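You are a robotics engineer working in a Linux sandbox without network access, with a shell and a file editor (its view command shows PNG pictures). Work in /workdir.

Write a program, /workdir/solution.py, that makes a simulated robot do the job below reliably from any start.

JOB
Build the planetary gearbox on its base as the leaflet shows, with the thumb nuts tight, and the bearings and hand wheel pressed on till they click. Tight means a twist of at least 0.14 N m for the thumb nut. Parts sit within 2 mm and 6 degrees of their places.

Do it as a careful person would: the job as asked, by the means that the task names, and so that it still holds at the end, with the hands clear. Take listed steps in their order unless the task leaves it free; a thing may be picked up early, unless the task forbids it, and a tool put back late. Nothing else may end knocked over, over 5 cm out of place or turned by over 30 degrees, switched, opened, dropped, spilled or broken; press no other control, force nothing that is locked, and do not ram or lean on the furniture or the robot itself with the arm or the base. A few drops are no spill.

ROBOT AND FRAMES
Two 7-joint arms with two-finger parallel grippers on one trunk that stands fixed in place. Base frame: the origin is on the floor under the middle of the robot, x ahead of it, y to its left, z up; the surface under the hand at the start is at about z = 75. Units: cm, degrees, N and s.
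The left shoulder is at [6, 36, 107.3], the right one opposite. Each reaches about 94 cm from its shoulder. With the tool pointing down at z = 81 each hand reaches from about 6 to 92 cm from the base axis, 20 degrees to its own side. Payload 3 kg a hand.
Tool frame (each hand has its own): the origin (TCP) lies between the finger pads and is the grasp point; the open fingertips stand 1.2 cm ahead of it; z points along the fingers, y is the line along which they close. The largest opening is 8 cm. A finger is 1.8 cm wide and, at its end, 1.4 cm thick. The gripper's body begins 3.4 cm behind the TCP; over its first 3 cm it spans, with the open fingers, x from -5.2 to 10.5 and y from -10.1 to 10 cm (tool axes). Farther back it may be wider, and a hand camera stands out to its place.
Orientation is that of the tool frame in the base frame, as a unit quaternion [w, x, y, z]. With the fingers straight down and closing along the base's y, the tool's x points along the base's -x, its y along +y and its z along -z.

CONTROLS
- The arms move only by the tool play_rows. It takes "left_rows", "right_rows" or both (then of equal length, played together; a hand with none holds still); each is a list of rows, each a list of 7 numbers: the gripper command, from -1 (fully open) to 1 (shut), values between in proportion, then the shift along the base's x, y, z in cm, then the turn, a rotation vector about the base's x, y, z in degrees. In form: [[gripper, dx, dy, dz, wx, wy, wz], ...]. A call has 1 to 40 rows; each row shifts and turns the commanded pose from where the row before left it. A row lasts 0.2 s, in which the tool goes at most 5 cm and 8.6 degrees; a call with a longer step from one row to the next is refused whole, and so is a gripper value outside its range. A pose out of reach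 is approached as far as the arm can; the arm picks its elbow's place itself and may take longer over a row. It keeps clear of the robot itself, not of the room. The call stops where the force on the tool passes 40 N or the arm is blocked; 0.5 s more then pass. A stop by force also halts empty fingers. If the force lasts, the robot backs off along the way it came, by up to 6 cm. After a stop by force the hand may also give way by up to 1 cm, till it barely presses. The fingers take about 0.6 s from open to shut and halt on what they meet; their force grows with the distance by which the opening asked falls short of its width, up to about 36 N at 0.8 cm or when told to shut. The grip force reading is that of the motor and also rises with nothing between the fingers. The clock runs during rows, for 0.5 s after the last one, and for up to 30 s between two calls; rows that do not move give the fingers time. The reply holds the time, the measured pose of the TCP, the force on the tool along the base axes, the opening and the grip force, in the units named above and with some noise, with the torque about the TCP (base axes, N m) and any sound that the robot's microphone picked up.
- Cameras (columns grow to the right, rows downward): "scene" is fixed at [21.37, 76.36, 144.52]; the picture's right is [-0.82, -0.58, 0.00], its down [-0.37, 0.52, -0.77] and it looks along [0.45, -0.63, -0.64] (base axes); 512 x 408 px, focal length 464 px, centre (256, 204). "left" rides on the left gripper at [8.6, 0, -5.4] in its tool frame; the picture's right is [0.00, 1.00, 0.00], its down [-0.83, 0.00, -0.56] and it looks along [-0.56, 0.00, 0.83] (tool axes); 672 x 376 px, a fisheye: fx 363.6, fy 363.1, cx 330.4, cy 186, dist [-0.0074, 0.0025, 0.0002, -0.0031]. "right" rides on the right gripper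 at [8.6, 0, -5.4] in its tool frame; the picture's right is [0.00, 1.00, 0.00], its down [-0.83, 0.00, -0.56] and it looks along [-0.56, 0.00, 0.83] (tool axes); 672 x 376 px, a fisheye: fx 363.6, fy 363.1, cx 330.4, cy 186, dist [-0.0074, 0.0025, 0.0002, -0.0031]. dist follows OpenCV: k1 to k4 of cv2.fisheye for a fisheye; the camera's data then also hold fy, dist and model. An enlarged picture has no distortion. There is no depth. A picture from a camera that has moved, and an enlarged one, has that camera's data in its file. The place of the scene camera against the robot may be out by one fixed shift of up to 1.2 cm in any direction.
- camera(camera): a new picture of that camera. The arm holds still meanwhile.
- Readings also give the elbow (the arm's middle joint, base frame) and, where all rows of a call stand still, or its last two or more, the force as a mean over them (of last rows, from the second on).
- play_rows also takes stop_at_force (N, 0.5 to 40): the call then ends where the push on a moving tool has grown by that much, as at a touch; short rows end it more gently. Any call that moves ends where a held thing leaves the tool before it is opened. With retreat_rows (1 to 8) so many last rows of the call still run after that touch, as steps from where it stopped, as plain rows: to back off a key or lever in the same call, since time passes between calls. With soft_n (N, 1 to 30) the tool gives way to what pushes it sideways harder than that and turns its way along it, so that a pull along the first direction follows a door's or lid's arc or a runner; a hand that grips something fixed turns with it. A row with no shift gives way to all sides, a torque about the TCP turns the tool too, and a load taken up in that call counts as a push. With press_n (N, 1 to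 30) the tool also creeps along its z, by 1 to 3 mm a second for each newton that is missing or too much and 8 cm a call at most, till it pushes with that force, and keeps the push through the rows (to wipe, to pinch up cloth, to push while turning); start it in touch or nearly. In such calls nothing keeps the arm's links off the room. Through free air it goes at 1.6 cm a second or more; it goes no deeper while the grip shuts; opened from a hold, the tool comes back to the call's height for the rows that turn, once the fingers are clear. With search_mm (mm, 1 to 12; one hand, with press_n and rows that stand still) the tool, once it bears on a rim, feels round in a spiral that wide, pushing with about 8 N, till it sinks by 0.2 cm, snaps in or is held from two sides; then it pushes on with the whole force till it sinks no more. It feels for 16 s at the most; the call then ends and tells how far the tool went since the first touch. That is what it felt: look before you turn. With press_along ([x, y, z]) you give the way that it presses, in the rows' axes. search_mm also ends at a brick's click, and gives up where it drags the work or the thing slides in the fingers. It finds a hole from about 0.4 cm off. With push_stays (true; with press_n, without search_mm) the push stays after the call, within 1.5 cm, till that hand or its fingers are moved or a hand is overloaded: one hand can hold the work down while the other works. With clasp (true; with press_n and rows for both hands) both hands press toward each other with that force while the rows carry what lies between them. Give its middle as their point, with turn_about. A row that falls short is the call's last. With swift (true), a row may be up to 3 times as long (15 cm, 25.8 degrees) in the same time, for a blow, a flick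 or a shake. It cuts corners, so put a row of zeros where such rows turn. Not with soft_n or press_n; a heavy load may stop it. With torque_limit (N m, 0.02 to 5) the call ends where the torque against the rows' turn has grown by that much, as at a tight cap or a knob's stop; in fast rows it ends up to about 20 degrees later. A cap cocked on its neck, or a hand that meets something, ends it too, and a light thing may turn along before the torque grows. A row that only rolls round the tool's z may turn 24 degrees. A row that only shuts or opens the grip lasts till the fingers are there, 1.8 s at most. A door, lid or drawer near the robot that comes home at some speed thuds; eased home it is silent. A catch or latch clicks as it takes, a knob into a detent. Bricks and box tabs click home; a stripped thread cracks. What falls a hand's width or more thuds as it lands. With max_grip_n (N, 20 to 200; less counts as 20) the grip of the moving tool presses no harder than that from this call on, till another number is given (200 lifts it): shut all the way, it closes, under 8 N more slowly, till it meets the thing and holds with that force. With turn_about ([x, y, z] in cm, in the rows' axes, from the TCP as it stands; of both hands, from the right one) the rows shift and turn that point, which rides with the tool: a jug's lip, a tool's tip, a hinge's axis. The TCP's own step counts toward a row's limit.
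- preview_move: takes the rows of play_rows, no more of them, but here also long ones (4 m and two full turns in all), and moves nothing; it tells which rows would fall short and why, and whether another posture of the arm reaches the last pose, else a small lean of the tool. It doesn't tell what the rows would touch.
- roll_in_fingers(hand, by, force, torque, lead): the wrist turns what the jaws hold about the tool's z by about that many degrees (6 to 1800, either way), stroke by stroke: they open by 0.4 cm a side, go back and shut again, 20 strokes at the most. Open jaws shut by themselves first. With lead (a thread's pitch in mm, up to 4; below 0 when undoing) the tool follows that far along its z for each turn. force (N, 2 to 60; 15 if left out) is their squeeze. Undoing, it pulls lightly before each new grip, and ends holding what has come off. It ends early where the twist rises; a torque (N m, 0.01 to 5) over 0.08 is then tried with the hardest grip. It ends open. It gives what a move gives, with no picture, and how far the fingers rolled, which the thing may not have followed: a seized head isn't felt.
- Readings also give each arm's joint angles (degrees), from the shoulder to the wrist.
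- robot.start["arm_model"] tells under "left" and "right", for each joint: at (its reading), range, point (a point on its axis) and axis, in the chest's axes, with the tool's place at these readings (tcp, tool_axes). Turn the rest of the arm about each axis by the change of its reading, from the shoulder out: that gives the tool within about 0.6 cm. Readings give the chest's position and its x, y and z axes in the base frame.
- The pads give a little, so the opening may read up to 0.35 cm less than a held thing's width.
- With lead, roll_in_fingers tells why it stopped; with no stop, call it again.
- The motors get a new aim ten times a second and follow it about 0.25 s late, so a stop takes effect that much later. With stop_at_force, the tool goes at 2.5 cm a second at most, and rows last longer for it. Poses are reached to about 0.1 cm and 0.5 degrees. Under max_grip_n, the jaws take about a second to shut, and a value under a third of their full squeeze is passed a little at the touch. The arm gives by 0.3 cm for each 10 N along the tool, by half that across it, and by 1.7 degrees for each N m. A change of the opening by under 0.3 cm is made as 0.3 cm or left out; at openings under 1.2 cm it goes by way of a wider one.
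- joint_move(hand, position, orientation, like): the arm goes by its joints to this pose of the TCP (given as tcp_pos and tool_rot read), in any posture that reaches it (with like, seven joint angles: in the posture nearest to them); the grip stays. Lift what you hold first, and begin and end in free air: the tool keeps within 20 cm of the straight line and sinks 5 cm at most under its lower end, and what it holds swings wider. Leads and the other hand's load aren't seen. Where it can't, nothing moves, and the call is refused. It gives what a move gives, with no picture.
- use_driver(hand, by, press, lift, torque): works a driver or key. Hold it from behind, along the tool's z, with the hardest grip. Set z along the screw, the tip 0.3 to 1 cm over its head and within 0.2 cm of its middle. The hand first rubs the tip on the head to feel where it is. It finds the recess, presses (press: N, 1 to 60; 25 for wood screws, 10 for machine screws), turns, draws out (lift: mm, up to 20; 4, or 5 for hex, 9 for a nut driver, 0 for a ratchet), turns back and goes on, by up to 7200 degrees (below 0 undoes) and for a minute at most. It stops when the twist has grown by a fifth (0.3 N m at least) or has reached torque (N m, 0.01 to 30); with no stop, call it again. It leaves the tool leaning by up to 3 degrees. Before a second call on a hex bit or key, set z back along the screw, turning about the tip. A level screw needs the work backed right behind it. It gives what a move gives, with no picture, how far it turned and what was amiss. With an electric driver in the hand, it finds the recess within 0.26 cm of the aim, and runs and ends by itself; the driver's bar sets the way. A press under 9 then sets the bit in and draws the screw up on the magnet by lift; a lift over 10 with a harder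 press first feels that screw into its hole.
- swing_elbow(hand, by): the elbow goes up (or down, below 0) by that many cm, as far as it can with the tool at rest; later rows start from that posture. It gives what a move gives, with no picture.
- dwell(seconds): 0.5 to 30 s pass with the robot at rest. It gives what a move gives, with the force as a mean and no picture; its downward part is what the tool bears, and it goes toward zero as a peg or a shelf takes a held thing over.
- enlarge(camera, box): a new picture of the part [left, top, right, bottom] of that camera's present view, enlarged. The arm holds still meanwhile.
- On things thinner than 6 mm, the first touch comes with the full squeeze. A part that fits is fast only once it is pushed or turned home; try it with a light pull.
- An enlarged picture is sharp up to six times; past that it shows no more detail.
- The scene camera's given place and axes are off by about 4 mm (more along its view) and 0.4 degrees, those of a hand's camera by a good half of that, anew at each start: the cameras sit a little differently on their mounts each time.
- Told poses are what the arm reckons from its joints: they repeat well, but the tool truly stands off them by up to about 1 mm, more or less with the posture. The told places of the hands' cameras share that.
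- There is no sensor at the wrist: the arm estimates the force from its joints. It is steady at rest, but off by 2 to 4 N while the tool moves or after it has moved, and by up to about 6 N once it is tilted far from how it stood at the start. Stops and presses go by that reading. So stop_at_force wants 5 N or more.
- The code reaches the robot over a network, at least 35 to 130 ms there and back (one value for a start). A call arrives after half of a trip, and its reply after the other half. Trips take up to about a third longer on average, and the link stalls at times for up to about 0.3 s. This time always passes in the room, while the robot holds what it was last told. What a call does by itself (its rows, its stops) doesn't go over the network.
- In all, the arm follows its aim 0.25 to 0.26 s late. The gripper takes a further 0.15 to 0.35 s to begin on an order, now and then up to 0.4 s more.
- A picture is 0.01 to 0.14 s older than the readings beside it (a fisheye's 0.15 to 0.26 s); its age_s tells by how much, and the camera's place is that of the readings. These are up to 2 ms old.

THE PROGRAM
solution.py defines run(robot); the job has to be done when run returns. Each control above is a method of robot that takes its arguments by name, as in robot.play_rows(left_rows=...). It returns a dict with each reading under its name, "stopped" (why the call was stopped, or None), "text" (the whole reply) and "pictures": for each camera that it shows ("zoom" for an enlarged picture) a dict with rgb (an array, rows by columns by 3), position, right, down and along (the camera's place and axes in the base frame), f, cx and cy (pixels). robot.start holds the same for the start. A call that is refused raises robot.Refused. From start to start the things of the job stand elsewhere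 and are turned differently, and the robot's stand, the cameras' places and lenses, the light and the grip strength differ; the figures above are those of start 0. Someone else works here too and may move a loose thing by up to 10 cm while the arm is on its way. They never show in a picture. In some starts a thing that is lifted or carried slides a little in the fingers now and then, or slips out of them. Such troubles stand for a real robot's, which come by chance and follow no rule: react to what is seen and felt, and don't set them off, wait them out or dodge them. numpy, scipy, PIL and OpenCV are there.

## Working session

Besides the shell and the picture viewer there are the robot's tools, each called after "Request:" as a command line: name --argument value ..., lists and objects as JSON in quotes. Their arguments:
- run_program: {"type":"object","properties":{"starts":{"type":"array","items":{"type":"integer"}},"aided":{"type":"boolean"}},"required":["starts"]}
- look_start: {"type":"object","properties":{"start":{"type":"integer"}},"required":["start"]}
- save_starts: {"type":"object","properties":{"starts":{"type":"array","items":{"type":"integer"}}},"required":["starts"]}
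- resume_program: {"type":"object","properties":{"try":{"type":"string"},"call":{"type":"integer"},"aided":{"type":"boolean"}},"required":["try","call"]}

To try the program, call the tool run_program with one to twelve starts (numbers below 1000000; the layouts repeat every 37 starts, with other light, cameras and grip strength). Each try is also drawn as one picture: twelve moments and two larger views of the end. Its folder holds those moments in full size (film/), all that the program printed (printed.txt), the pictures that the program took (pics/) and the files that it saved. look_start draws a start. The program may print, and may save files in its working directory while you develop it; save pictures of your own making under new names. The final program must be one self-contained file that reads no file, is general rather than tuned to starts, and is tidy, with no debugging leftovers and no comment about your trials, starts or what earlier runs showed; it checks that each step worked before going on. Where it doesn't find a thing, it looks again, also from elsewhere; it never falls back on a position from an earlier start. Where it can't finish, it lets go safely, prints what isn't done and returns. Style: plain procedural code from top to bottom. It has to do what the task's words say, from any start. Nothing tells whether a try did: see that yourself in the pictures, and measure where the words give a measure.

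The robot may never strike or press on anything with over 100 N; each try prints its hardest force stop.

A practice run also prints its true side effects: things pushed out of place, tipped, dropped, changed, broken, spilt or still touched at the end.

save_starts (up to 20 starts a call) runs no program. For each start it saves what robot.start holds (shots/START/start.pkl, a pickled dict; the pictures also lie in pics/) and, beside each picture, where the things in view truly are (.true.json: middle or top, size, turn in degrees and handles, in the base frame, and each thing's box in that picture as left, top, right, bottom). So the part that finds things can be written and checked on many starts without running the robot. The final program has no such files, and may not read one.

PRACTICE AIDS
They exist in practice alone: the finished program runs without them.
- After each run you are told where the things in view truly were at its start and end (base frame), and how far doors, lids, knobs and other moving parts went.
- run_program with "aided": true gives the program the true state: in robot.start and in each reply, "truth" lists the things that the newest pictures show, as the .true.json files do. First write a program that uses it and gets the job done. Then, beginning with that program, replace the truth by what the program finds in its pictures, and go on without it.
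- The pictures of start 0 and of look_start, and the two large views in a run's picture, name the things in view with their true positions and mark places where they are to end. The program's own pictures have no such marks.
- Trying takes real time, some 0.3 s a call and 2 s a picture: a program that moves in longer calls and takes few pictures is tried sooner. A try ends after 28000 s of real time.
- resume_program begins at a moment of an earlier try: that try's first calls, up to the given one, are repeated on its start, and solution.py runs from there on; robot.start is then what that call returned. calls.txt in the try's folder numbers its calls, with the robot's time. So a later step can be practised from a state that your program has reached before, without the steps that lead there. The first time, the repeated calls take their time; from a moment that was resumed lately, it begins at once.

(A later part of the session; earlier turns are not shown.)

```bash
cd /workdir && ls && wc -l src/*.py tools/* && cat src/a_shapes.py
```

```text
__pycache__
pics
runs
shots
solution.py
src
start0
tmp
tools
   112 src/a_shapes.py
   203 src/b_vision.py
   155 src/c_detect.py
   187 src/d_arm.py
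   153 src/e_plan.py
    90 src/f_survey.py
   149 src/g_handle.py
   230 src/h_build.py
   105 tools/dbg.py
    30 tools/dev.py
    27 tools/e1.py
    17 tools/e2.py
    29 tools/e3.py
    52 tools/e4.py
    25 tools/e5.py
    15 tools/e6.py
    13 tools/e7.py
     5 tools/e8.py
    22 tools/fg.py
     4 tools/go.py
    69 tools/h0.py
    26 tools/hs.py
    44 tools/lib0.py
    38 tools/m1.py
    58 tools/m2.py
     2 tools/mk.sh
    20 tools/rect.py
     3 tools/rs.sh
    12 tools/sheet.py
    14 tools/t1.py
    27 tools/td.py
    10 tools/tf.py
    22 tools/tm.py
    20 tools/tp.py
    11 tools/tp2.py
     6 tools/tq.py
     7 tools/truth.py
     5 tools/tt.py
  2017 total
from types import SimpleNamespace

import cv2
import numpy as np
from scipy.spatial.transform import Rotation

TABLE, TRAY = 75.0, 75.4
STUD_RING, PIN_RING = 3.6, 1.62
THIRDS = (0.0, 120.0, 240.0)
PAINTS = {"ground": (112, 112, 104), "steel": (130, 130, 127), "black": (25, 25, 24), "white": (180, 180, 168),
          "yellow": (200, 170, 40), "orange": (175, 70, 18), "red": (160, 20, 25), "blue": (35, 70, 165),
          "green": (40, 115, 45), "teal": (20, 110, 105), "purple": (75, 35, 135), "brass": (170, 120, 35),
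          "rubber": (25, 25, 24)}
PAINT_NUMBER = {name: i for i, name in enumerate(PAINTS)}


def turn(angle, axis="z"):
    return Rotation.from_euler(axis, angle, degrees=True).as_matrix()


def toward(angle, length=1.0):
    return length * np.array([np.cos(np.radians(angle)), np.sin(np.radians(angle)), 0.0])


def bearing_of(vector):
    return float(np.degrees(np.arctan2(vector[1], vector[0])))


def wrap(angle, period=360.0):
    return (angle + period / 2) % period - period / 2


def circle(radius, centre=(0, 0), corners=48):
    a = np.arange(corners) * 2 * np.pi / corners
    return np.stack([centre[0] + radius * np.cos(a), centre[1] + radius * np.sin(a)], 1)


def rectangle(x, y, centre=(0, 0)):
    return np.array([[x, -y], [x, y], [-x, y], [-x, -y]]) / 2 + centre


def rosette(half, count):
    """An outline of `count` like sectors; `half` gives the upper half of the one on the x axis."""
    half = np.array(half, float)
    sector = np.vstack([half[::-1] * [1, -1], half])
    return np.vstack([sector @ turn(360 * i / count)[:2, :2].T for i in range(count)])


def prism(outline, foot, top, paint, holes=(), chamfer=0.0, marks="tfcl", relief=0.0):
    """An upright solid. marks: which edges to trust (top, foot, crease, limb)."""
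    loops = [outline] + [hole[::-1] for hole in holes]
    points, normals = [], []
    for loop in loops:
        side = np.roll(loop, -1, 0) - loop
        length = np.linalg.norm(side, axis=1)
        ends = np.cumsum(length)
        count = max(20, int(ends[-1] / (0.05 + ends[-1] / 400)))
        along = (np.arange(count) + 0.5) * ends[-1] / count
        k = np.searchsorted(ends, along)
        unit = side[k] / length[k, None]
        points.append(loop[k] + unit * (along - ends[k] + length[k])[:, None])
        normals.append(unit[:, ::-1] * [1, -1])
    return dict(loops=loops, points=points, normals=normals, foot=foot, top=top, paint=PAINT_NUMBER[paint],
                chamfer=chamfer, marks=marks, relief=relief)


def lugged(radius=2.98, lug=0.7):
    cap = [(STUD_RING + lug * np.cos(a), lug * np.sin(a)) for a in np.radians(np.arange(7.5, 90, 15))]
    arc = [(radius * np.cos(a), radius * np.sin(a)) for a in np.linspace(np.arcsin(lug / radius), np.radians(57.5), 10)]
    return rosette(cap + arc, 3)


def posts(ring, radius, foot, top, paint, chamfer=0.0, marks="tl"):
    return [prism(circle(radius, toward(a, ring), 24), foot, top, paint, (), chamfer, marks) for a in THIRDS]


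GEAR = rosette([(0.95, 0.058), (0.869, 0.098), (0.788, 0.131), (0.707, 0.138), (0.607, 0.13), (0.592, 0.18)], 9)
RING_TEETH = rosette([(2.625, 0.07), (2.495, 0.118), (2.36, 0.17), (2.3, 0.19)], 27)
LUG_HOLES = [circle(0.325, toward(a, STUD_RING), 24) for a in THIRDS]
SHAPES = {
    "base": [prism(rectangle(10.95, 11.95), 0, 0.8, "steel", (), 0.04, "tc"),
             prism(lugged(), 0.8, 1.38, "black", marks="tfl"),
             prism(circle(2.4), 1.38, 1.9, "black", [circle(1.52)], 0.03, "tcl"),
             *posts(STUD_RING, 0.69, 0.8, 3.3, "black", marks="tfl"), *posts(STUD_RING, 0.293, 3.3, 8.87, "steel", 0.1)],
    "bearing": [prism(circle(1.5), 0, 0.9, "steel", [circle(1.257)], 0.03, "tfc", 0.03),
                prism(circle(0.782), 0, 0.9, "steel", [circle(0.495)], 0.03, "tc"),
                prism(circle(1.257), 0, 0.85, "rubber", [circle(0.782)], marks="")],
    "output carrier": [prism(circle(0.48), 0, 0.9, "white", marks=""),
                       prism(circle(2.25, corners=64), 0.9, 1.89, "white", (), 0.06),
                       *posts(PIN_RING, 0.25, 1.89, 2.98, "steel", 0.08)],
    "upper carrier": [prism(circle(2.25, corners=64), 0, 1.02, "green", [rectangle(0.94, 0.94)], 0.1, relief=0.04),
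                      *posts(PIN_RING, 0.25, 1.02, 2.08, "steel", 0.08)],
    "planet": [prism(GEAR, 0, 1.21, "yellow", [circle(0.262, corners=24)], 0.11, relief=0.04)],
    "sun gear": [prism(GEAR, 0, 1.27, "orange", (), 0.1, relief=0.04),
                 prism(rectangle(0.89, 0.89), 1.27, 2.28, "orange", (), 0.11)],
    "input gear": [prism(GEAR, 0, 1.2, "red", (), 0.1, relief=0.04),
                   prism(circle(0.48), 1.2, 4.1, "red", (), 0.1, "tl")],
    "ring gear": [prism(lugged(), 0, 1.2, "blue", [RING_TEETH] + LUG_HOLES, 0.1, relief=0.04)],
    "spacer ring": [prism(lugged(), 0, 1.12, "white", [circle(2.626, corners=64)] + LUG_HOLES, 0.07, relief=0.04)],
    "cover": [prism(lugged(), 0, 1.02, "teal", [circle(1.51)] + LUG_HOLES, 0.1, relief=0.04),
              prism(circle(1.51), 0, 0.46, "teal", [circle(0.64)], marks="t")],
    "thumb nut": [prism(circle(1.067), 0, 1.4, "black", [circle(0.473)], 0.03, "tfl"),
                  prism(circle(0.473), 0, 1.4, "brass", [circle(0.33)], marks="tc")],
    "hand wheel": [prism(circle(1.48), 0, 1.77, "purple", (), 0.03)],
    "tray": [prism(rectangle(20.4, 33.5), 0, 1.0, "steel", [rectangle(19.6, 32.7)], marks="t")],
    "stand": [prism(circle(0.7), 0, 0.9, "steel")],
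    "finger": [prism(rectangle(1.9, 1.5, (0, 0.71)), -0.03, 1.9, "black", marks=""),
               prism(rectangle(2.1, 2.2, (0, 1.35)), 1.9, 3.0, "black", marks=""),
               prism(rectangle(2.3, 2.2, (0, 2.1)), 3.0, 4.6, "white", marks="")],
}
SYMMETRY = {"base": 360, "output carrier": 120, "upper carrier": 360, "planet": 40, "sun gear": 360, "input gear": 40,
            "ring gear": 120, "spacer ring": 120, "cover": 120, "tray": 180}
```

```bash
cd /workdir && cat src/b_vision.py
```

```text
CHROMA_AXES = np.array([[1, -1, 0], [1, 1, -2]]) / np.array([[2 ** 0.5], [6 ** 0.5]])
PAINT_CHROMA = np.array([CHROMA_AXES @ c / (np.mean(c) + 20) for c in PAINTS.values()])


def thing(kind, place, yaw=0.0):
    """A part's pose: p is the middle of its underside, R its axes."""
    return dict(kind=kind, p=np.array(place, float), R=turn(yaw))


def yaw_of(part):
    return bearing_of(part["R"][:, 0])


def project(view, points):
    q = (points - view["eye"]) @ view["axes"].T
    return q[..., :2] / np.maximum(q[..., 2:], 0.5) * view["f"] + view["centre"]


def gradients(view, blur):
    """Gradients of brightness and two colour channels, each relative to the local brightness."""
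    if blur not in view["gradients"]:
        rgb = view["rgb"].astype(np.float32)
        level = cv2.GaussianBlur(rgb.mean(2), (0, 0), 4 + blur) + 20
        channels = cv2.GaussianBlur(rgb @ np.vstack([[1 / 3] * 3, CHROMA_AXES]).T.astype(np.float32), (0, 0), blur)
        gain = 2.5 * (blur + 0.7) / 8 / level[..., None]
        view["gradients"][blur] = [cv2.Sobel(channels, cv2.CV_32F, 1 - i, i) * gain for i in (0, 1)]
    return view["gradients"][blur]


def render(view, parts):
    """Per pixel: the height of the nearest surface, its paint, and the number of its part (0: none)."""
    slices = []
    for number, part in enumerate(parts, 1):
        for solid in SHAPES[part["kind"]]:
            flat = np.vstack(solid["loops"]) @ part["R"][:, :2].T + part["p"]
            cuts = np.cumsum([len(loop) for loop in solid["loops"]])[:-1]
            heights = np.linspace(solid["foot"], solid["top"], int((solid["top"] - solid["foot"]) / 0.07) + 2)
            pixels = project(view, flat + heights[:, None, None] * part["R"][:, 2])
            pixels = np.clip(pixels * 8, -1e5, 1e5).round().astype(np.int32)
            for z, loops in zip(heights, pixels):
                slices.append((part["p"][2] + z, solid["paint"], number, np.split(loops, cuts)))
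    slices.sort(key=lambda s: s[0])
    index = np.zeros(view["rgb"].shape[:2], np.int32)
    for i, s in enumerate(slices, 1):
        cv2.fillPoly(index, s[3], i, shift=3)
    return index, np.array([(0, 0, 0)] + [s[:3] for s in slices])


def outline_points(view, part):
    """Points on the part's edges as this view would see them, with each edge's way and its outward way."""
    eye = (view["eye"] - part["p"]) @ part["R"]
    found = []
    up = np.array([0.0, 0.0, 1.0])
    for number, solid in enumerate(SHAPES[part["kind"]]):
        c = solid["chamfer"]
        for loop, (p, n) in enumerate(zip(solid["points"], solid["normals"])):
            facing = ((eye[:2] - p) * n).sum(1)
            flat = (-facing > eye[2] - solid["top"]) * 1.0
            p, n = np.pad(p, ((0, 0), (0, 1))), np.pad(n, ((0, 0), (0, 1)))
            way = np.cross(up, n)
            edges = {"t": (facing < 0, p - c * n * flat[:, None] + np.outer(solid["top"] - c + c * flat, up), n + up / 2),
                     "c": (facing > 0, p + (solid["top"] - c) * up, n),
                     "f": (facing > 0, p + (solid["foot"] + solid["relief"]) * up, n - up / 2)}
            for mark, (chosen, points, outward) in edges.items():
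                if mark in solid["marks"]:
                    tag = np.tile([number, loop, "tfcl".index(mark)], (chosen.sum(), 1))
                    found.append(np.hstack([points[chosen], way[chosen], outward[chosen], tag]))
            if "l" in solid["marks"] and loop == 0:
                heights = np.arange(solid["foot"] + 0.12, solid["top"] - c - 0.03, 0.1)
                for i in np.flatnonzero(facing * np.roll(facing, -1) < 0):
                    j = (i + 1) % len(p)
                    side = np.cross(up, eye - p[i])
                    side *= np.sign(side @ (n[i] + n[j])) / np.linalg.norm(side)
                    at = p[i] if (p[i] - p[j]) @ side > 0 else p[j]
                    found.append(np.hstack([at + np.outer(heights, up), np.tile([*up, *side, number, 0, 3], (len(heights), 1))]))
    found = np.vstack(found)
    return found[:, :3] @ part["R"].T + part["p"], found[:, 3:6] @ part["R"].T, found[:, 6:9] @ part["R"].T, found[:, 9:].astype(int)


def backdrop(view, others):
    return render(view, [*others, *view["fingers"]])


def visible_edges(view, part, behind):
    """The part's edge points that nothing in the backdrop hides, with the colour step expected across each."""
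    points, way, outward, tag = outline_points(view, part)
    pixel = project(view, points)
    along = project(view, points + 0.01 * way) - pixel
    normal = along[:, ::-1] * [1, -1] / (np.linalg.norm(along, axis=1, keepdims=True) + 1e-9)
    normal *= np.where(((project(view, points + 0.01 * outward) - pixel) * normal).sum(1) < 0, -1, 1)[:, None]
    scale = view["f"] / np.linalg.norm(part["p"] - view["eye"])
    size = np.array(view["rgb"].shape[1::-1])
    beside = np.clip(pixel + normal * (1.5 + 0.05 * scale) * [[[-1]], [[1]]], 0, size - 1).round().astype(int)
    own, rest = [table[index[beside[..., 1], beside[..., 0]]] for index, table in (render(view, [part]), behind)]
    inner, outer = np.where(own[..., :1] >= rest[..., :1], own, rest * [1, 1, 0])
    level = (points - part["p"]) @ part["R"][:, 2] + part["p"][2]
    crease = tag[:, 2] == 2
    seen = (inner[:, 2] == 1) & (inner[:, 0] < level + np.where(tag[:, 2] % 2, 0.45, 0.15))
    seen &= (outer[:, 0] < level + np.where(crease, 0.1, 0.02)) & (pixel > 4).all(1) & (pixel < size - 5).all(1)
    colour = PAINT_CHROMA[outer[:, 1].astype(int)] - PAINT_CHROMA[inner[:, 1].astype(int)]
    amount = np.linalg.norm(colour, axis=1, keepdims=True)
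    colour = np.where(amount > 0.3, colour / (amount + 1e-9), 0)
    slope = np.stack([((project(view, points + d) - pixel) * normal).sum(1) for d in 1e-3 * np.eye(3)], 1) * 1e3
    weight = np.where(crease & (amount[:, 0] <= 0.3) & (inner[:, 1] == outer[:, 1]), 0.35, 1.0)
    edges = dict(points=points, pixel=pixel, normal=normal, colour=colour, slope=slope, weight=weight, tag=tag, outward=outward)
    return {name: value[seen] for name, value in edges.items()} | {"scale": scale}


def edge_strength(view, edges, pixels, blur):
    """How strongly the picture shows each edge at the given pixels (points by trials by 2)."""
    g, h = [cv2.remap(slope, pixels.astype(np.float32), None, cv2.INTER_LINEAR) for slope in gradients(view, blur)]
    nx, ny = edges["normal"].T[:, :, None, None].astype(np.float32)
    colour = edges["colour"].astype(np.float32)
    across, along = [np.where(colour.any(1)[:, None], np.einsum("ptc,pc->pt", step[..., 1:], colour),
                              np.sqrt(np.einsum("ptc,ptc->pt", step, step))) for step in (g * nx + h * ny, h * nx - g * ny)]
    return across - 0.5 * np.abs(along)


def measure_edges(view, edges, reach):
    """For each edge point: how far along its normal the picture's edge lies (pixels), and a weight."""
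    span = max(3.0, reach * edges["scale"])
    trials = np.linspace(-span, span, 2 * int(min(span, 20)) + 3)
    strength = edge_strength(view, edges, edges["pixel"][:, None] + trials[:, None] * edges["normal"][:, None],
                             1.2 if span < 25 else 2.5)
    peak = (strength[:, 1:-1] >= strength[:, :-2]) & (strength[:, 1:-1] > strength[:, 2:])
    k = 1 + np.argmax(peak * strength[:, 1:-1] * (1 - 0.6 * (trials[1:-1] / span) ** 2), 1)
    a, b, c = [strength[np.arange(len(k)), k + i] for i in (-1, 0, 1)]
    offset = trials[k] + np.clip((a - c) / (2 * (a - 2 * b + c) - 1e-9), -0.5, 0.5) * (trials[1] - trials[0])
    return offset, edges["weight"] * peak.any(1) * np.clip((b - 0.04) / 0.25, 0, 1)


def robust_solve(rows, offsets, weights, width, spread, drift):
    """Least squares that ignores offsets far beyond `width`; the unknowns stay about `spread` from -drift."""
    x = np.zeros(rows.shape[1])
    stiffness = 1 / np.array(spread, float) ** 2
    for factor in (4, 2, 1.4, 1, 1, 1):
        w = weights / (1 + ((offsets - rows @ x) / (factor * width)) ** 2) ** 2 / width ** 2 / 8
        x = np.linalg.solve(rows.T @ (rows * w[:, None]) + np.diag(stiffness), rows.T @ (w * offsets) - stiffness * drift)
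    return x


def pose_rows(edges, part):
    return np.hstack([edges["slope"], np.cross(edges["points"] - part["p"], edges["slope"]) * np.pi / 180])


def moved(part, step):
    return part | dict(p=part["p"] + step[:3], R=Rotation.from_rotvec(step[3:], degrees=True).as_matrix() @ part["R"])


def fit(views, part, others=(), slide=1.0, rise=0.01, tilt=0.01, reach=0.15):
    """Draws the part's model onto the pictures' edges. Its score is the share of edges that were found."""
    drift = np.zeros(6)
    spread = [slide, slide, rise, tilt, tilt, 20 if part["kind"] in SYMMETRY else 0.01]
    backdrops = [backdrop(view, others) for view in views]
    for reach in (reach, reach * 0.7, 0.08, 0.06, 0.05):
        table = []
        for view, behind in zip(views, backdrops):
            edges = visible_edges(view, part, behind)
            if len(edges["pixel"]) >= 15:
                offsets, weights = measure_edges(view, edges, reach)
                lengths = np.column_stack([pose_rows(edges, part), offsets, np.ones_like(offsets)]) / edges["scale"]
                table.append(np.column_stack([lengths, weights, edges["weight"]]))
        if not table:
            return part | dict(score=0.0)
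        table = np.vstack(table)
        rows, (offsets, pixel, weights, trust) = table[:, :6], table[:, 6:].T
        step = robust_solve(rows, offsets, weights, np.maximum(reach / 3, 0.8 * pixel), spread, drift)
        part, drift = moved(part, step), drift + step
    near = np.abs(offsets - rows @ step) < np.maximum(0.03, 1.2 * pixel)
    return part | dict(score=float((np.minimum(2 * weights, trust) * near).sum() / trust.sum()))


def search(view, part, others=(), span=0.6, turns=(0,), step=0.08):
    """The part's best place on a level grid round its present one, at the best of the given turns."""
    line = np.arange(-round(span / step), round(span / step) + 1) * step
    shifts = np.array([(x, y, 0) for x in line for y in line])
    best, behind = part | dict(score=0.0), backdrop(view, others)
    for angle in turns:
        trial = part | dict(R=turn(angle) @ part["R"])
        edges = visible_edges(view, trial, behind)
        if len(edges["pixel"]) < 15:
            continue
        blur = float(np.clip(round(0.5 * step * edges["scale"]), 1, 6))
        chosen = np.linspace(0, len(edges["pixel"]) - 1, 220).astype(int)
        edges = {name: value[chosen] for name, value in edges.items() if name != "scale"}
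        strength = edge_strength(view, edges, project(view, edges["points"][:, None] + shifts), blur)
        scores = edges["weight"] @ np.tanh(np.maximum(strength, 0) / 0.3) / edges["weight"].sum()
        if scores.max() > best["score"]:
            best = trial | dict(p=part["p"] + shifts[scores.argmax()], score=float(scores.max()))
    return best


def match(view, part, others, span):
    """Looks for the part within `span` of where it is thought to be, at any turn."""
    period, repeats = {"sun gear": (40, 9), "upper carrier": (120, 3), "base": (120, 3)}.get(
        part["kind"], (SYMMETRY.get(part["kind"], 1), 1))
    found = search(view, part, others, span, np.arange(0, period, 5), max(0.08, span / 8))
    found = fit([view], found, others)
    if repeats > 1:
        found = fit([view], search(view, found, others, 0, period * np.arange(repeats), 0.04), others, reach=0.1)
    return found
```

```bash
cd /workdir && cat src/c_detect.py src/d_arm.py
```

```text
CELL = 0.25
GRID = np.dstack(np.meshgrid(np.arange(44, 108, CELL), np.arange(-72, 76, CELL), indexing="ij"))
# Per paint: its hue, how far the hue may be off, and the least saturation.
HUES = {"yellow": (47, 14, 0.58), "orange": (17, 8, 0.65), "red": (0, 9, 0.65), "blue": (225, 20, 0.45),
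        "green": (123, 25, 0.42), "teal": (175, 20, 0.5), "purple": (266, 20, 0.45), "brass": (35, 15, 0.45)}
# Per part: how many there are, and the patch it makes: paint, inner and outer radius, height.
KIT = {"base": (1, "black", 0, 3.0, 1.6), "bearing": (2, "rubber", 0.75, 1.3, 0.85),
       "output carrier": (1, "white", 0, 2.25, 1.5), "upper carrier": (1, "green", 0, 2.25, 0.6),
       "planet": (6, "yellow", 0, 0.9, 0.8), "sun gear": (1, "orange", 0, 0.9, 1.0), "input gear": (1, "red", 0, 0.9, 0.9),
       "ring gear": (2, "blue", 2.2, 3.1, 0.7), "spacer ring": (1, "white", 2.5, 3.1, 0.7), "cover": (1, "teal", 0, 3.0, 0.6),
       "thumb nut": (3, "black", 0, 1.1, 0.8), "hand wheel": (1, "purple", 0, 1.5, 1.0)}


def disc(radius):
    reach = int(np.ceil(radius))
    return (np.hypot(*np.mgrid[-reach:reach + 1, -reach:reach + 1]) <= radius).astype(np.uint8)


def grown(mask, radius):
    return cv2.distanceTransform((~mask).astype(np.uint8), cv2.DIST_L2, 5) <= radius


def table_scale(view):
    """Pixels to a cm on the table, in the middle of the picture."""
    return view["f"] * -view["axes"][2, 2] / (view["eye"][2] - TABLE)


def layers(view):
    """Where the picture shows each paint, edges, and bare table or tray; "open" is where no finger is in the way."""
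    if "layers" not in view:
        smooth = cv2.GaussianBlur(view["rgb"], (0, 0), 1)
        hue, saturation, value = cv2.cvtColor(smooth.astype(np.float32) / 255, cv2.COLOR_RGB2HSV).transpose(2, 0, 1)
        usual = cv2.medianBlur(smooth.max(2), 151) / 255
        level = np.log(cv2.GaussianBlur(value, (0, 0), 1) + 0.06)
        steepness = np.hypot(cv2.Sobel(level, -1, 1, 0), cv2.Sobel(level, -1, 0, 1)) / 8 * table_scale(view)
        found = {paint: (np.abs(wrap(hue - middle)) < off) & (saturation > least) & (value > 0.25 * usual)
                 for paint, (middle, off, least) in HUES.items()}
        found["black"] = (value < 0.45 * usual) & (value * saturation < 0.15 * usual)
        found["rubber"] = (value < 0.75 * cv2.morphologyEx(value, cv2.MORPH_CLOSE, disc(0.4 * table_scale(view)))) & (
            value < 0.8 * usual) & (value * saturation < 0.2 * usual)
        found["white"] = (value > 1.13 * usual) & (saturation < 0.2)
        found["clutter"] = (value < 0.45 * usual) | (saturation > 0.55)
        found["bare"] = (steepness < 0.6) & ~found["clutter"]
        warmth = (smooth @ [1.0, 1.0, -2.0]) / (smooth.sum(2) + 10.0) * ~found["clutter"]
        nearby = [cv2.GaussianBlur(layer.astype(np.float32), (0, 0), 25) for layer in (warmth, ~found["clutter"])]
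        found["warmth"] = np.clip((warmth - nearby[0] / (nearby[1] + 0.01)) / 0.03, -1, 1) * ~found["clutter"]
        found["open"] = ~grown(backdrop(view, view["carried"])[0] > 0, 22)
        view["layers"] = {name: layer * found["open"] for name, layer in found.items()}
    return view["layers"]


def on_grid(view, picture, height):
    """The picture as it falls on the grid's cells at the given height."""
    pixels = project(view, np.dstack([GRID, np.full(GRID.shape[:2], height)])).astype(np.float32)
    return cv2.remap(picture.astype(np.float32), pixels, None, cv2.INTER_LINEAR)


def mosaic(views, pictures, height):
    """One picture for each view, put together on the grid, each cell from the nearest camera that sees it."""
    distances = [np.linalg.norm(GRID - view["eye"][:2], axis=2) + 1e3 * (on_grid(view, layers(view)["open"], height) < 0.99)
                 for view in views]
    return np.choose(np.argmin(distances, 0), [on_grid(view, picture, height) for view, picture in zip(views, pictures)])


def peaks(response, least, apart):
    """The grid cells at which the response has its peaks, the highest first."""
    cells = np.argwhere((response > least) & (response >= cv2.dilate(response, disc(3))))
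    chosen = []
    for cell in cells[np.argsort(-response[tuple(cells.T)])]:
        if all(np.linalg.norm(cell - other) * CELL > apart for other in chosen):
            chosen.append(cell)
    return [tuple(cell) for cell in chosen]


def find_front_edge(views):
    """The x at which the table begins."""
    bare = mosaic(views, [layers(view)["bare"] for view in views], TABLE)
    seen = mosaic(views, [layers(view)["open"] for view in views], TABLE)
    return float(GRID[np.argmax(bare.sum(1) / (seen.sum(1) + 1) > 0.6), 0, 0])


def find_trays(views):
    """The trays, which are bluer than the table round them."""
    warmth = mosaic(views, [layers(view)["warmth"] for view in views], TABLE + 0.7)
    offsets = np.dstack(np.mgrid[-88:89, -88:89]) * CELL
    best, angles = np.zeros_like(warmth), np.zeros_like(warmth)
    for angle in range(-90, 90):
        outside = (np.abs(offsets @ turn(angle)[:2, :2]) - [10.5, 17.0]).max(2)
        kernel = outside * np.exp(-(outside / 0.7) ** 2)
        kernel = np.where(kernel > 0, kernel / kernel[kernel > 0].sum(), kernel / -kernel[kernel < 0].sum())
        response = cv2.filter2D(warmth, -1, kernel, borderType=cv2.BORDER_CONSTANT)
        angles[response > best] = angle
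        best = np.maximum(best, response)
    return [thing("tray", [*GRID[cell], TABLE], angles[cell]) for cell in peaks(best, 0.6, 19)[:2]]


def floor_at(trays, place):
    return TRAY if any((np.abs((place[:2] - tray["p"][:2]) @ tray["R"][:2, :2]) < [10.0, 16.55]).all() for tray in trays) else TABLE


def patches(view, kind, front):
    """Places on the table where the picture has a patch of the part's paint and size."""
    count, paint, inner, outer, height = KIT[kind]
    radius = np.hypot(*np.mgrid[-24:25, -24:25]) * CELL
    body = (radius >= inner) & (radius <= outer)
    around = ((radius > 1.3 * outer + 0.5) & (radius < 1.3 * outer + 1.5)) | (radius < inner - 1)
    response = cv2.filter2D(on_grid(view, layers(view)[paint], TRAY + height), -1, body / body.sum() - around / around.sum())
    cells = peaks(response * (GRID[..., 0] > front) * (GRID[..., 0] < 100), 0.25, 1.5 * outer)
    return [GRID[cell] for cell in cells[:count + (2 if outer > 2 else 8)]]


def paint_agreement(view, part, others):
    """Near 1 where the part's paint fills its shape in the picture, and ends at its outline."""
    masks, paint = layers(view), KIT[part["kind"]][1]
    index, table = render(view, [part, *others])
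    shape = (table[:, 2] == 1)[index]
    scale = view["f"] / np.linalg.norm(part["p"] - view["eye"])
    around = grown(shape, 0.6 * scale) & ~grown(shape, 0.25 * scale)
    painted = shape & (table[:, 1] == PAINT_NUMBER[paint])[index]
    agreement = masks[paint][painted].sum() / (painted.sum() + 1) - masks[paint][around].sum() / (around.sum() + 1)
    if part["kind"] == "thumb nut":
        core = grown(shape & (table[:, 1] == PAINT_NUMBER["brass"])[index], 2)
        agreement *= min(1, 0.3 + 5 * masks["brass"][core].sum() / (core.sum() + 1))
    return float(agreement)


def find_parts(views, wanted, trays, front, known=()):
    """Finds in wide pictures up to wanted[kind] parts of each kind, apart from the known ones."""
    sightings = []
    for view in views:
        for kind in wanted:
            for place in patches(view, kind, front):
                if all(np.linalg.norm(place - other["p"][:2]) > KIT[other["kind"]][3] for other in known):
                    part = match(view, thing(kind, [*place, floor_at(trays, place)]), trays, 0.5 + KIT[kind][3] / 6)
                    sightings.append(part | dict(score=part["score"] * paint_agreement(view, part, trays)))
    parts = []
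    for part in sorted(sightings, key=lambda p: -p["score"]):
        apart = all(np.linalg.norm((part["p"] - other["p"])[:2]) > KIT[part["kind"]][3] + KIT[other["kind"]][3] - 0.6 for other in parts)
        if part["score"] > 0.22 and apart and sum(other["kind"] == part["kind"] for other in parts) < wanted[part["kind"]]:
            parts.append(part)
    return parts


def map_table(views, things, front):
    """Which cells are bare once the given things are away, and points on top of all else that lies about."""
    shapes = [render(view, things)[0] > 0 for view in views]
    explained = [grown(shape, 0.7 * table_scale(view)) for view, shape in zip(views, shapes)]
    on_table = GRID[..., 0] > front
    bare = mosaic(views, [layers(view)["bare"] | mask for view, mask in zip(views, explained)], TRAY) > 0.5
    clutter = mosaic(views, [layers(view)["clutter"] & ~mask for view, mask in zip(views, explained)], TRAY) > 0.5
    clutter = cv2.morphologyEx((clutter & on_table).astype(np.uint8), cv2.MORPH_CLOSE, disc(2))
    depth = cv2.distanceTransform(clutter, cv2.DIST_L2, 5) * CELL
    return bare & on_table, np.dstack([GRID, TABLE + np.clip(3 * depth - 1, 0.7, 4.5)])[depth > 0]


DOWN = np.diag([-1.0, 1.0, -1.0])
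UP = np.array([0.0, 0.0, 1.0])
TIP = 1.2
CRUISE = 87.5
SIDES = {"left": 1, "right": -1}


class Setback(Exception):
    """The present try at a step has failed, and the step is to be begun again."""


def note(job, reply):
    job.now.update(reply)
    if any(line.startswith("heard") and ("snap" in line or "click" in line) for line in reply["text"].splitlines()):
        job.clicks += 1
    return reply


def tool_axes(yaw, lean=0.0):
    """Fingers down; at yaw 0 the camera is on the robot's side, and a lean above 0 is toward the camera."""
    return turn(yaw) @ turn(-lean, "y") @ DOWN


def tool_pose(job, hand):
    w, x, y, z = job.now[hand + "_tool_rot"]
    return np.array(job.now[hand + "_tcp_pos"], float), Rotation.from_quat([x, y, z, w]).as_matrix()


def force_on(job, hand):
    return np.array(job.now[hand + "_wrist_force"], float)


def held_part(job, hand):
    """Where the thing in this hand is now."""
    place, axes = tool_pose(job, hand)
    held = job.arms[hand].held
    return held | dict(p=place + axes @ held["p"], R=axes @ held["R"])


def take_hold(job, hand, part):
    place, axes = tool_pose(job, hand)
    job.arms[hand].held = part | dict(p=(part["p"] - place) @ axes, R=axes.T @ part["R"])


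def resume_aim(job, hand):
    """Takes the commanded pose to be the measured one, as it is after a stop."""
    arm = job.arms[hand]
    arm.p, arm.R = tool_pose(job, hand)
    arm.yaw += wrap(bearing_of(arm.R[:, 1]) - 90 - arm.yaw)
    arm.lean = float(np.degrees(np.arcsin(arm.R[:, 2] @ toward(arm.yaw))))


def rest(job, hand):
    note(job, job.robot.dwell(seconds=0.5))
    resume_aim(job, hand)
    held = job.arms[hand].held
    if held and job.now[hand + "_gripper_width"] < 0.4:
        job.arms[hand].held, job.stale = None, True
        raise Setback(f"the {held['kind']} slipped out of the fingers")


def play(job, hand, steps, **options):
    rows = [[job.arms[hand].jaws, *map(float, step)] for step in steps]
    return note(job, job.robot.play_rows(**{hand + "_rows": rows}, **options))


def glide(job, hand, place, yaw=None, lean=None, pace=4.0, **options):
    """A straight move, `pace` cm a row. Tells whether it got to its end."""
    arm = job.arms[hand]
    start = np.array([*arm.p, arm.yaw, arm.lean])
    end = np.array([*place, arm.yaw if yaw is None else yaw, arm.lean if lean is None else lean])
    count = int(np.ceil(max(np.linalg.norm((end - start)[:3]) / pace, np.linalg.norm((end - start)[3:]) / 7.5, 1)))
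    share = np.ones(count) if count < 3 or pace < 1 else np.array([0.3, 0.7, *np.ones(count - 1), 0.7, 0.3])
    points = start + np.outer(np.cumsum(share) / share.sum(), end - start)
    for i in range(0, len(points), 40):
        steps = []
        for point in points[i:i + 40]:
            axes = tool_axes(*point[3:])
            steps.append([*(point[:3] - arm.p), *Rotation.from_matrix(axes @ arm.R.T).as_rotvec(degrees=True)])
            arm.p, arm.R, arm.yaw, arm.lean = point[:3], axes, point[3], point[4]
        reply = play(job, hand, steps, **options)
        if reply["stopped"] or "out of reach" in reply["text"]:
            arm.yaw = min(points[i:i + 40, 3], key=lambda y: abs(wrap(bearing_of(tool_pose(job, hand)[1][:, 1]) - 90 - y)))
            rest(job, hand)
            return False
    return True


def set_jaws(job, hand, opening):
    job.arms[hand].jaws = float(np.clip(1 - opening / 4, -1, 1))
    play(job, hand, np.zeros((3, 6)))
    return job.now[hand + "_gripper_width"]


def spare_reach(job, hand, tip, axes):
    """How much farther from the shoulder the wrist could be."""
    flange = tip - (20.7 + TIP) * axes[:, 2] - job.arms[hand].shoulder
    axial = flange @ axes[:, 2]
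    return 71.9 - float(np.hypot(axial, np.sqrt(flange @ flange - axial ** 2) - 8.8))


def outward_yaw(job, hand, place):
    """The yaw that turns the camera to the arm's shoulder."""
    return bearing_of(place - job.arms[hand].shoulder)


def distance_from(job, hand, place):
    return np.linalg.norm(place[..., :2] - job.arms[hand].shoulder[:2], axis=-1)


def travel(job, hand, place, yaw, lean=0.0, height=CRUISE):
    """Goes up to `height`, across, and down to the place, or as near to it as the arm reaches."""
    arm, axes = job.arms[hand], tool_axes(yaw, lean)
    place = np.array(place, float)
    place -= toward(outward_yaw(job, hand, place), max(0.6 - spare_reach(job, hand, place + TIP * axes[:, 2], axes), 0))
    above = np.array([*place[:2], max(height, place[2])])
    if arm.p[2] < height - 0.5:
        glide(job, hand, [*arm.p[:2], height], pace=2.5)
    if abs(yaw - arm.yaw) > 25 and (lean or abs(arm.lean) > 1):
        # A leaning hand reaches less far at other yaws, so it turns nearer to the shoulder.
        inward = above - toward(outward_yaw(job, hand, above), max(distance_from(job, hand, above) - 74, 0))
        glide(job, hand, inward, yaw, lean)
    arrived = glide(job, hand, above, yaw, lean) and (place[2] > height - 0.1 or glide(job, hand, place, pace=2.0))
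    rest(job, hand)
    if not arrived:
        raise Setback(f"the {hand} hand did not get to {place.round()}")


def park(job, hand):
    if not job.arms[hand].parked:
        travel(job, hand, [58, 45 * SIDES[hand], 104], 0)
        job.arms[hand].parked = True


def call_on(job, hand):
    """Gets the other hand out of this one's way."""
    park(job, "left" if hand == "right" else "right")
    job.arms[hand].parked = False


def remounted(view, mount):
    """The view with its camera's pose corrected for how the camera sits on its mount."""
    eye, axes = view["told"]
    error = Rotation.from_rotvec(mount[3:] @ axes, degrees=True).as_matrix()
    return view | dict(eye=eye + mount[:3] @ axes, axes=axes @ error.T)


def take_picture(job, hand, box):
    picture = job.robot.enlarge(camera=hand, box=[int(v) for v in box])["pictures"]["zoom"]
    left, _, right = np.linalg.svd(np.array([picture["right"], picture["down"], picture["along"]], float))
    place, axes = tool_pose(job, hand)
    width = job.now[hand + "_gripper_width"]
    fingers = [dict(kind="finger", p=place + axes @ [0, side * width / 2, TIP], R=axes @ np.diag([-side, side, -1.0]))
               for side in (1, -1)]
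    view = dict(rgb=picture["rgb"], told=(np.array(picture["position"], float), left @ right), f=picture["f"],
                centre=np.array([picture["cx"], picture["cy"]]) - 0.5, gradients={}, fingers=fingers, hand=hand,
                carried=[held_part(job, hand)] if job.arms[hand].held else [])
    return remounted(view, job.arms[hand].mount)


def look(job, hand, centre, radius):
    """An enlarged picture of what lies within `radius` of `centre`."""
    arm = job.arms[hand]
    place, axes = tool_pose(job, hand)
    ray = arm.lens_axes @ ((centre - place) @ axes - arm.lens_place)
    off_axis = np.hypot(ray[0], ray[1]) + 1e-9
    middle = arm.lens_centre + arm.lens_f * np.arctan2(off_axis, ray[2]) * ray[:2] / off_axis
    half = np.clip(arm.lens_f * np.arctan(radius / np.linalg.norm(ray)), 54, arm.lens_size[1] / 2)
    middle = np.clip(middle, half, arm.lens_size - half)
    return take_picture(job, hand, (*(middle - half), *(middle + half)))


def new_job(robot):
    job = SimpleNamespace(robot=robot, now=dict(robot.start), arms={}, clicks=0, stale=False,
                          base=None, stack=[], loose=[], trays=[], stands=[])
    for hand in SIDES:
        picture = robot.start["pictures"][hand]
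        place, axes = tool_pose(job, hand)
        job.arms[hand] = SimpleNamespace(
            yaw=0.0, jaws=-1.0, held=None, parked=False, mount=np.zeros(6), lens_place=(picture["position"] - place) @ axes,
            lens_axes=np.array([picture["right"], picture["down"], picture["along"]]) @ axes, lens_f=picture["f"],
            lens_centre=np.array([picture["cx"], picture["cy"]]), lens_size=np.array(picture["rgb"].shape[1::-1]),
            shoulder=np.array(robot.start["chest position"]) + robot.start["arm_model"][hand]["point"][0])
        resume_aim(job, hand)
    return job
```

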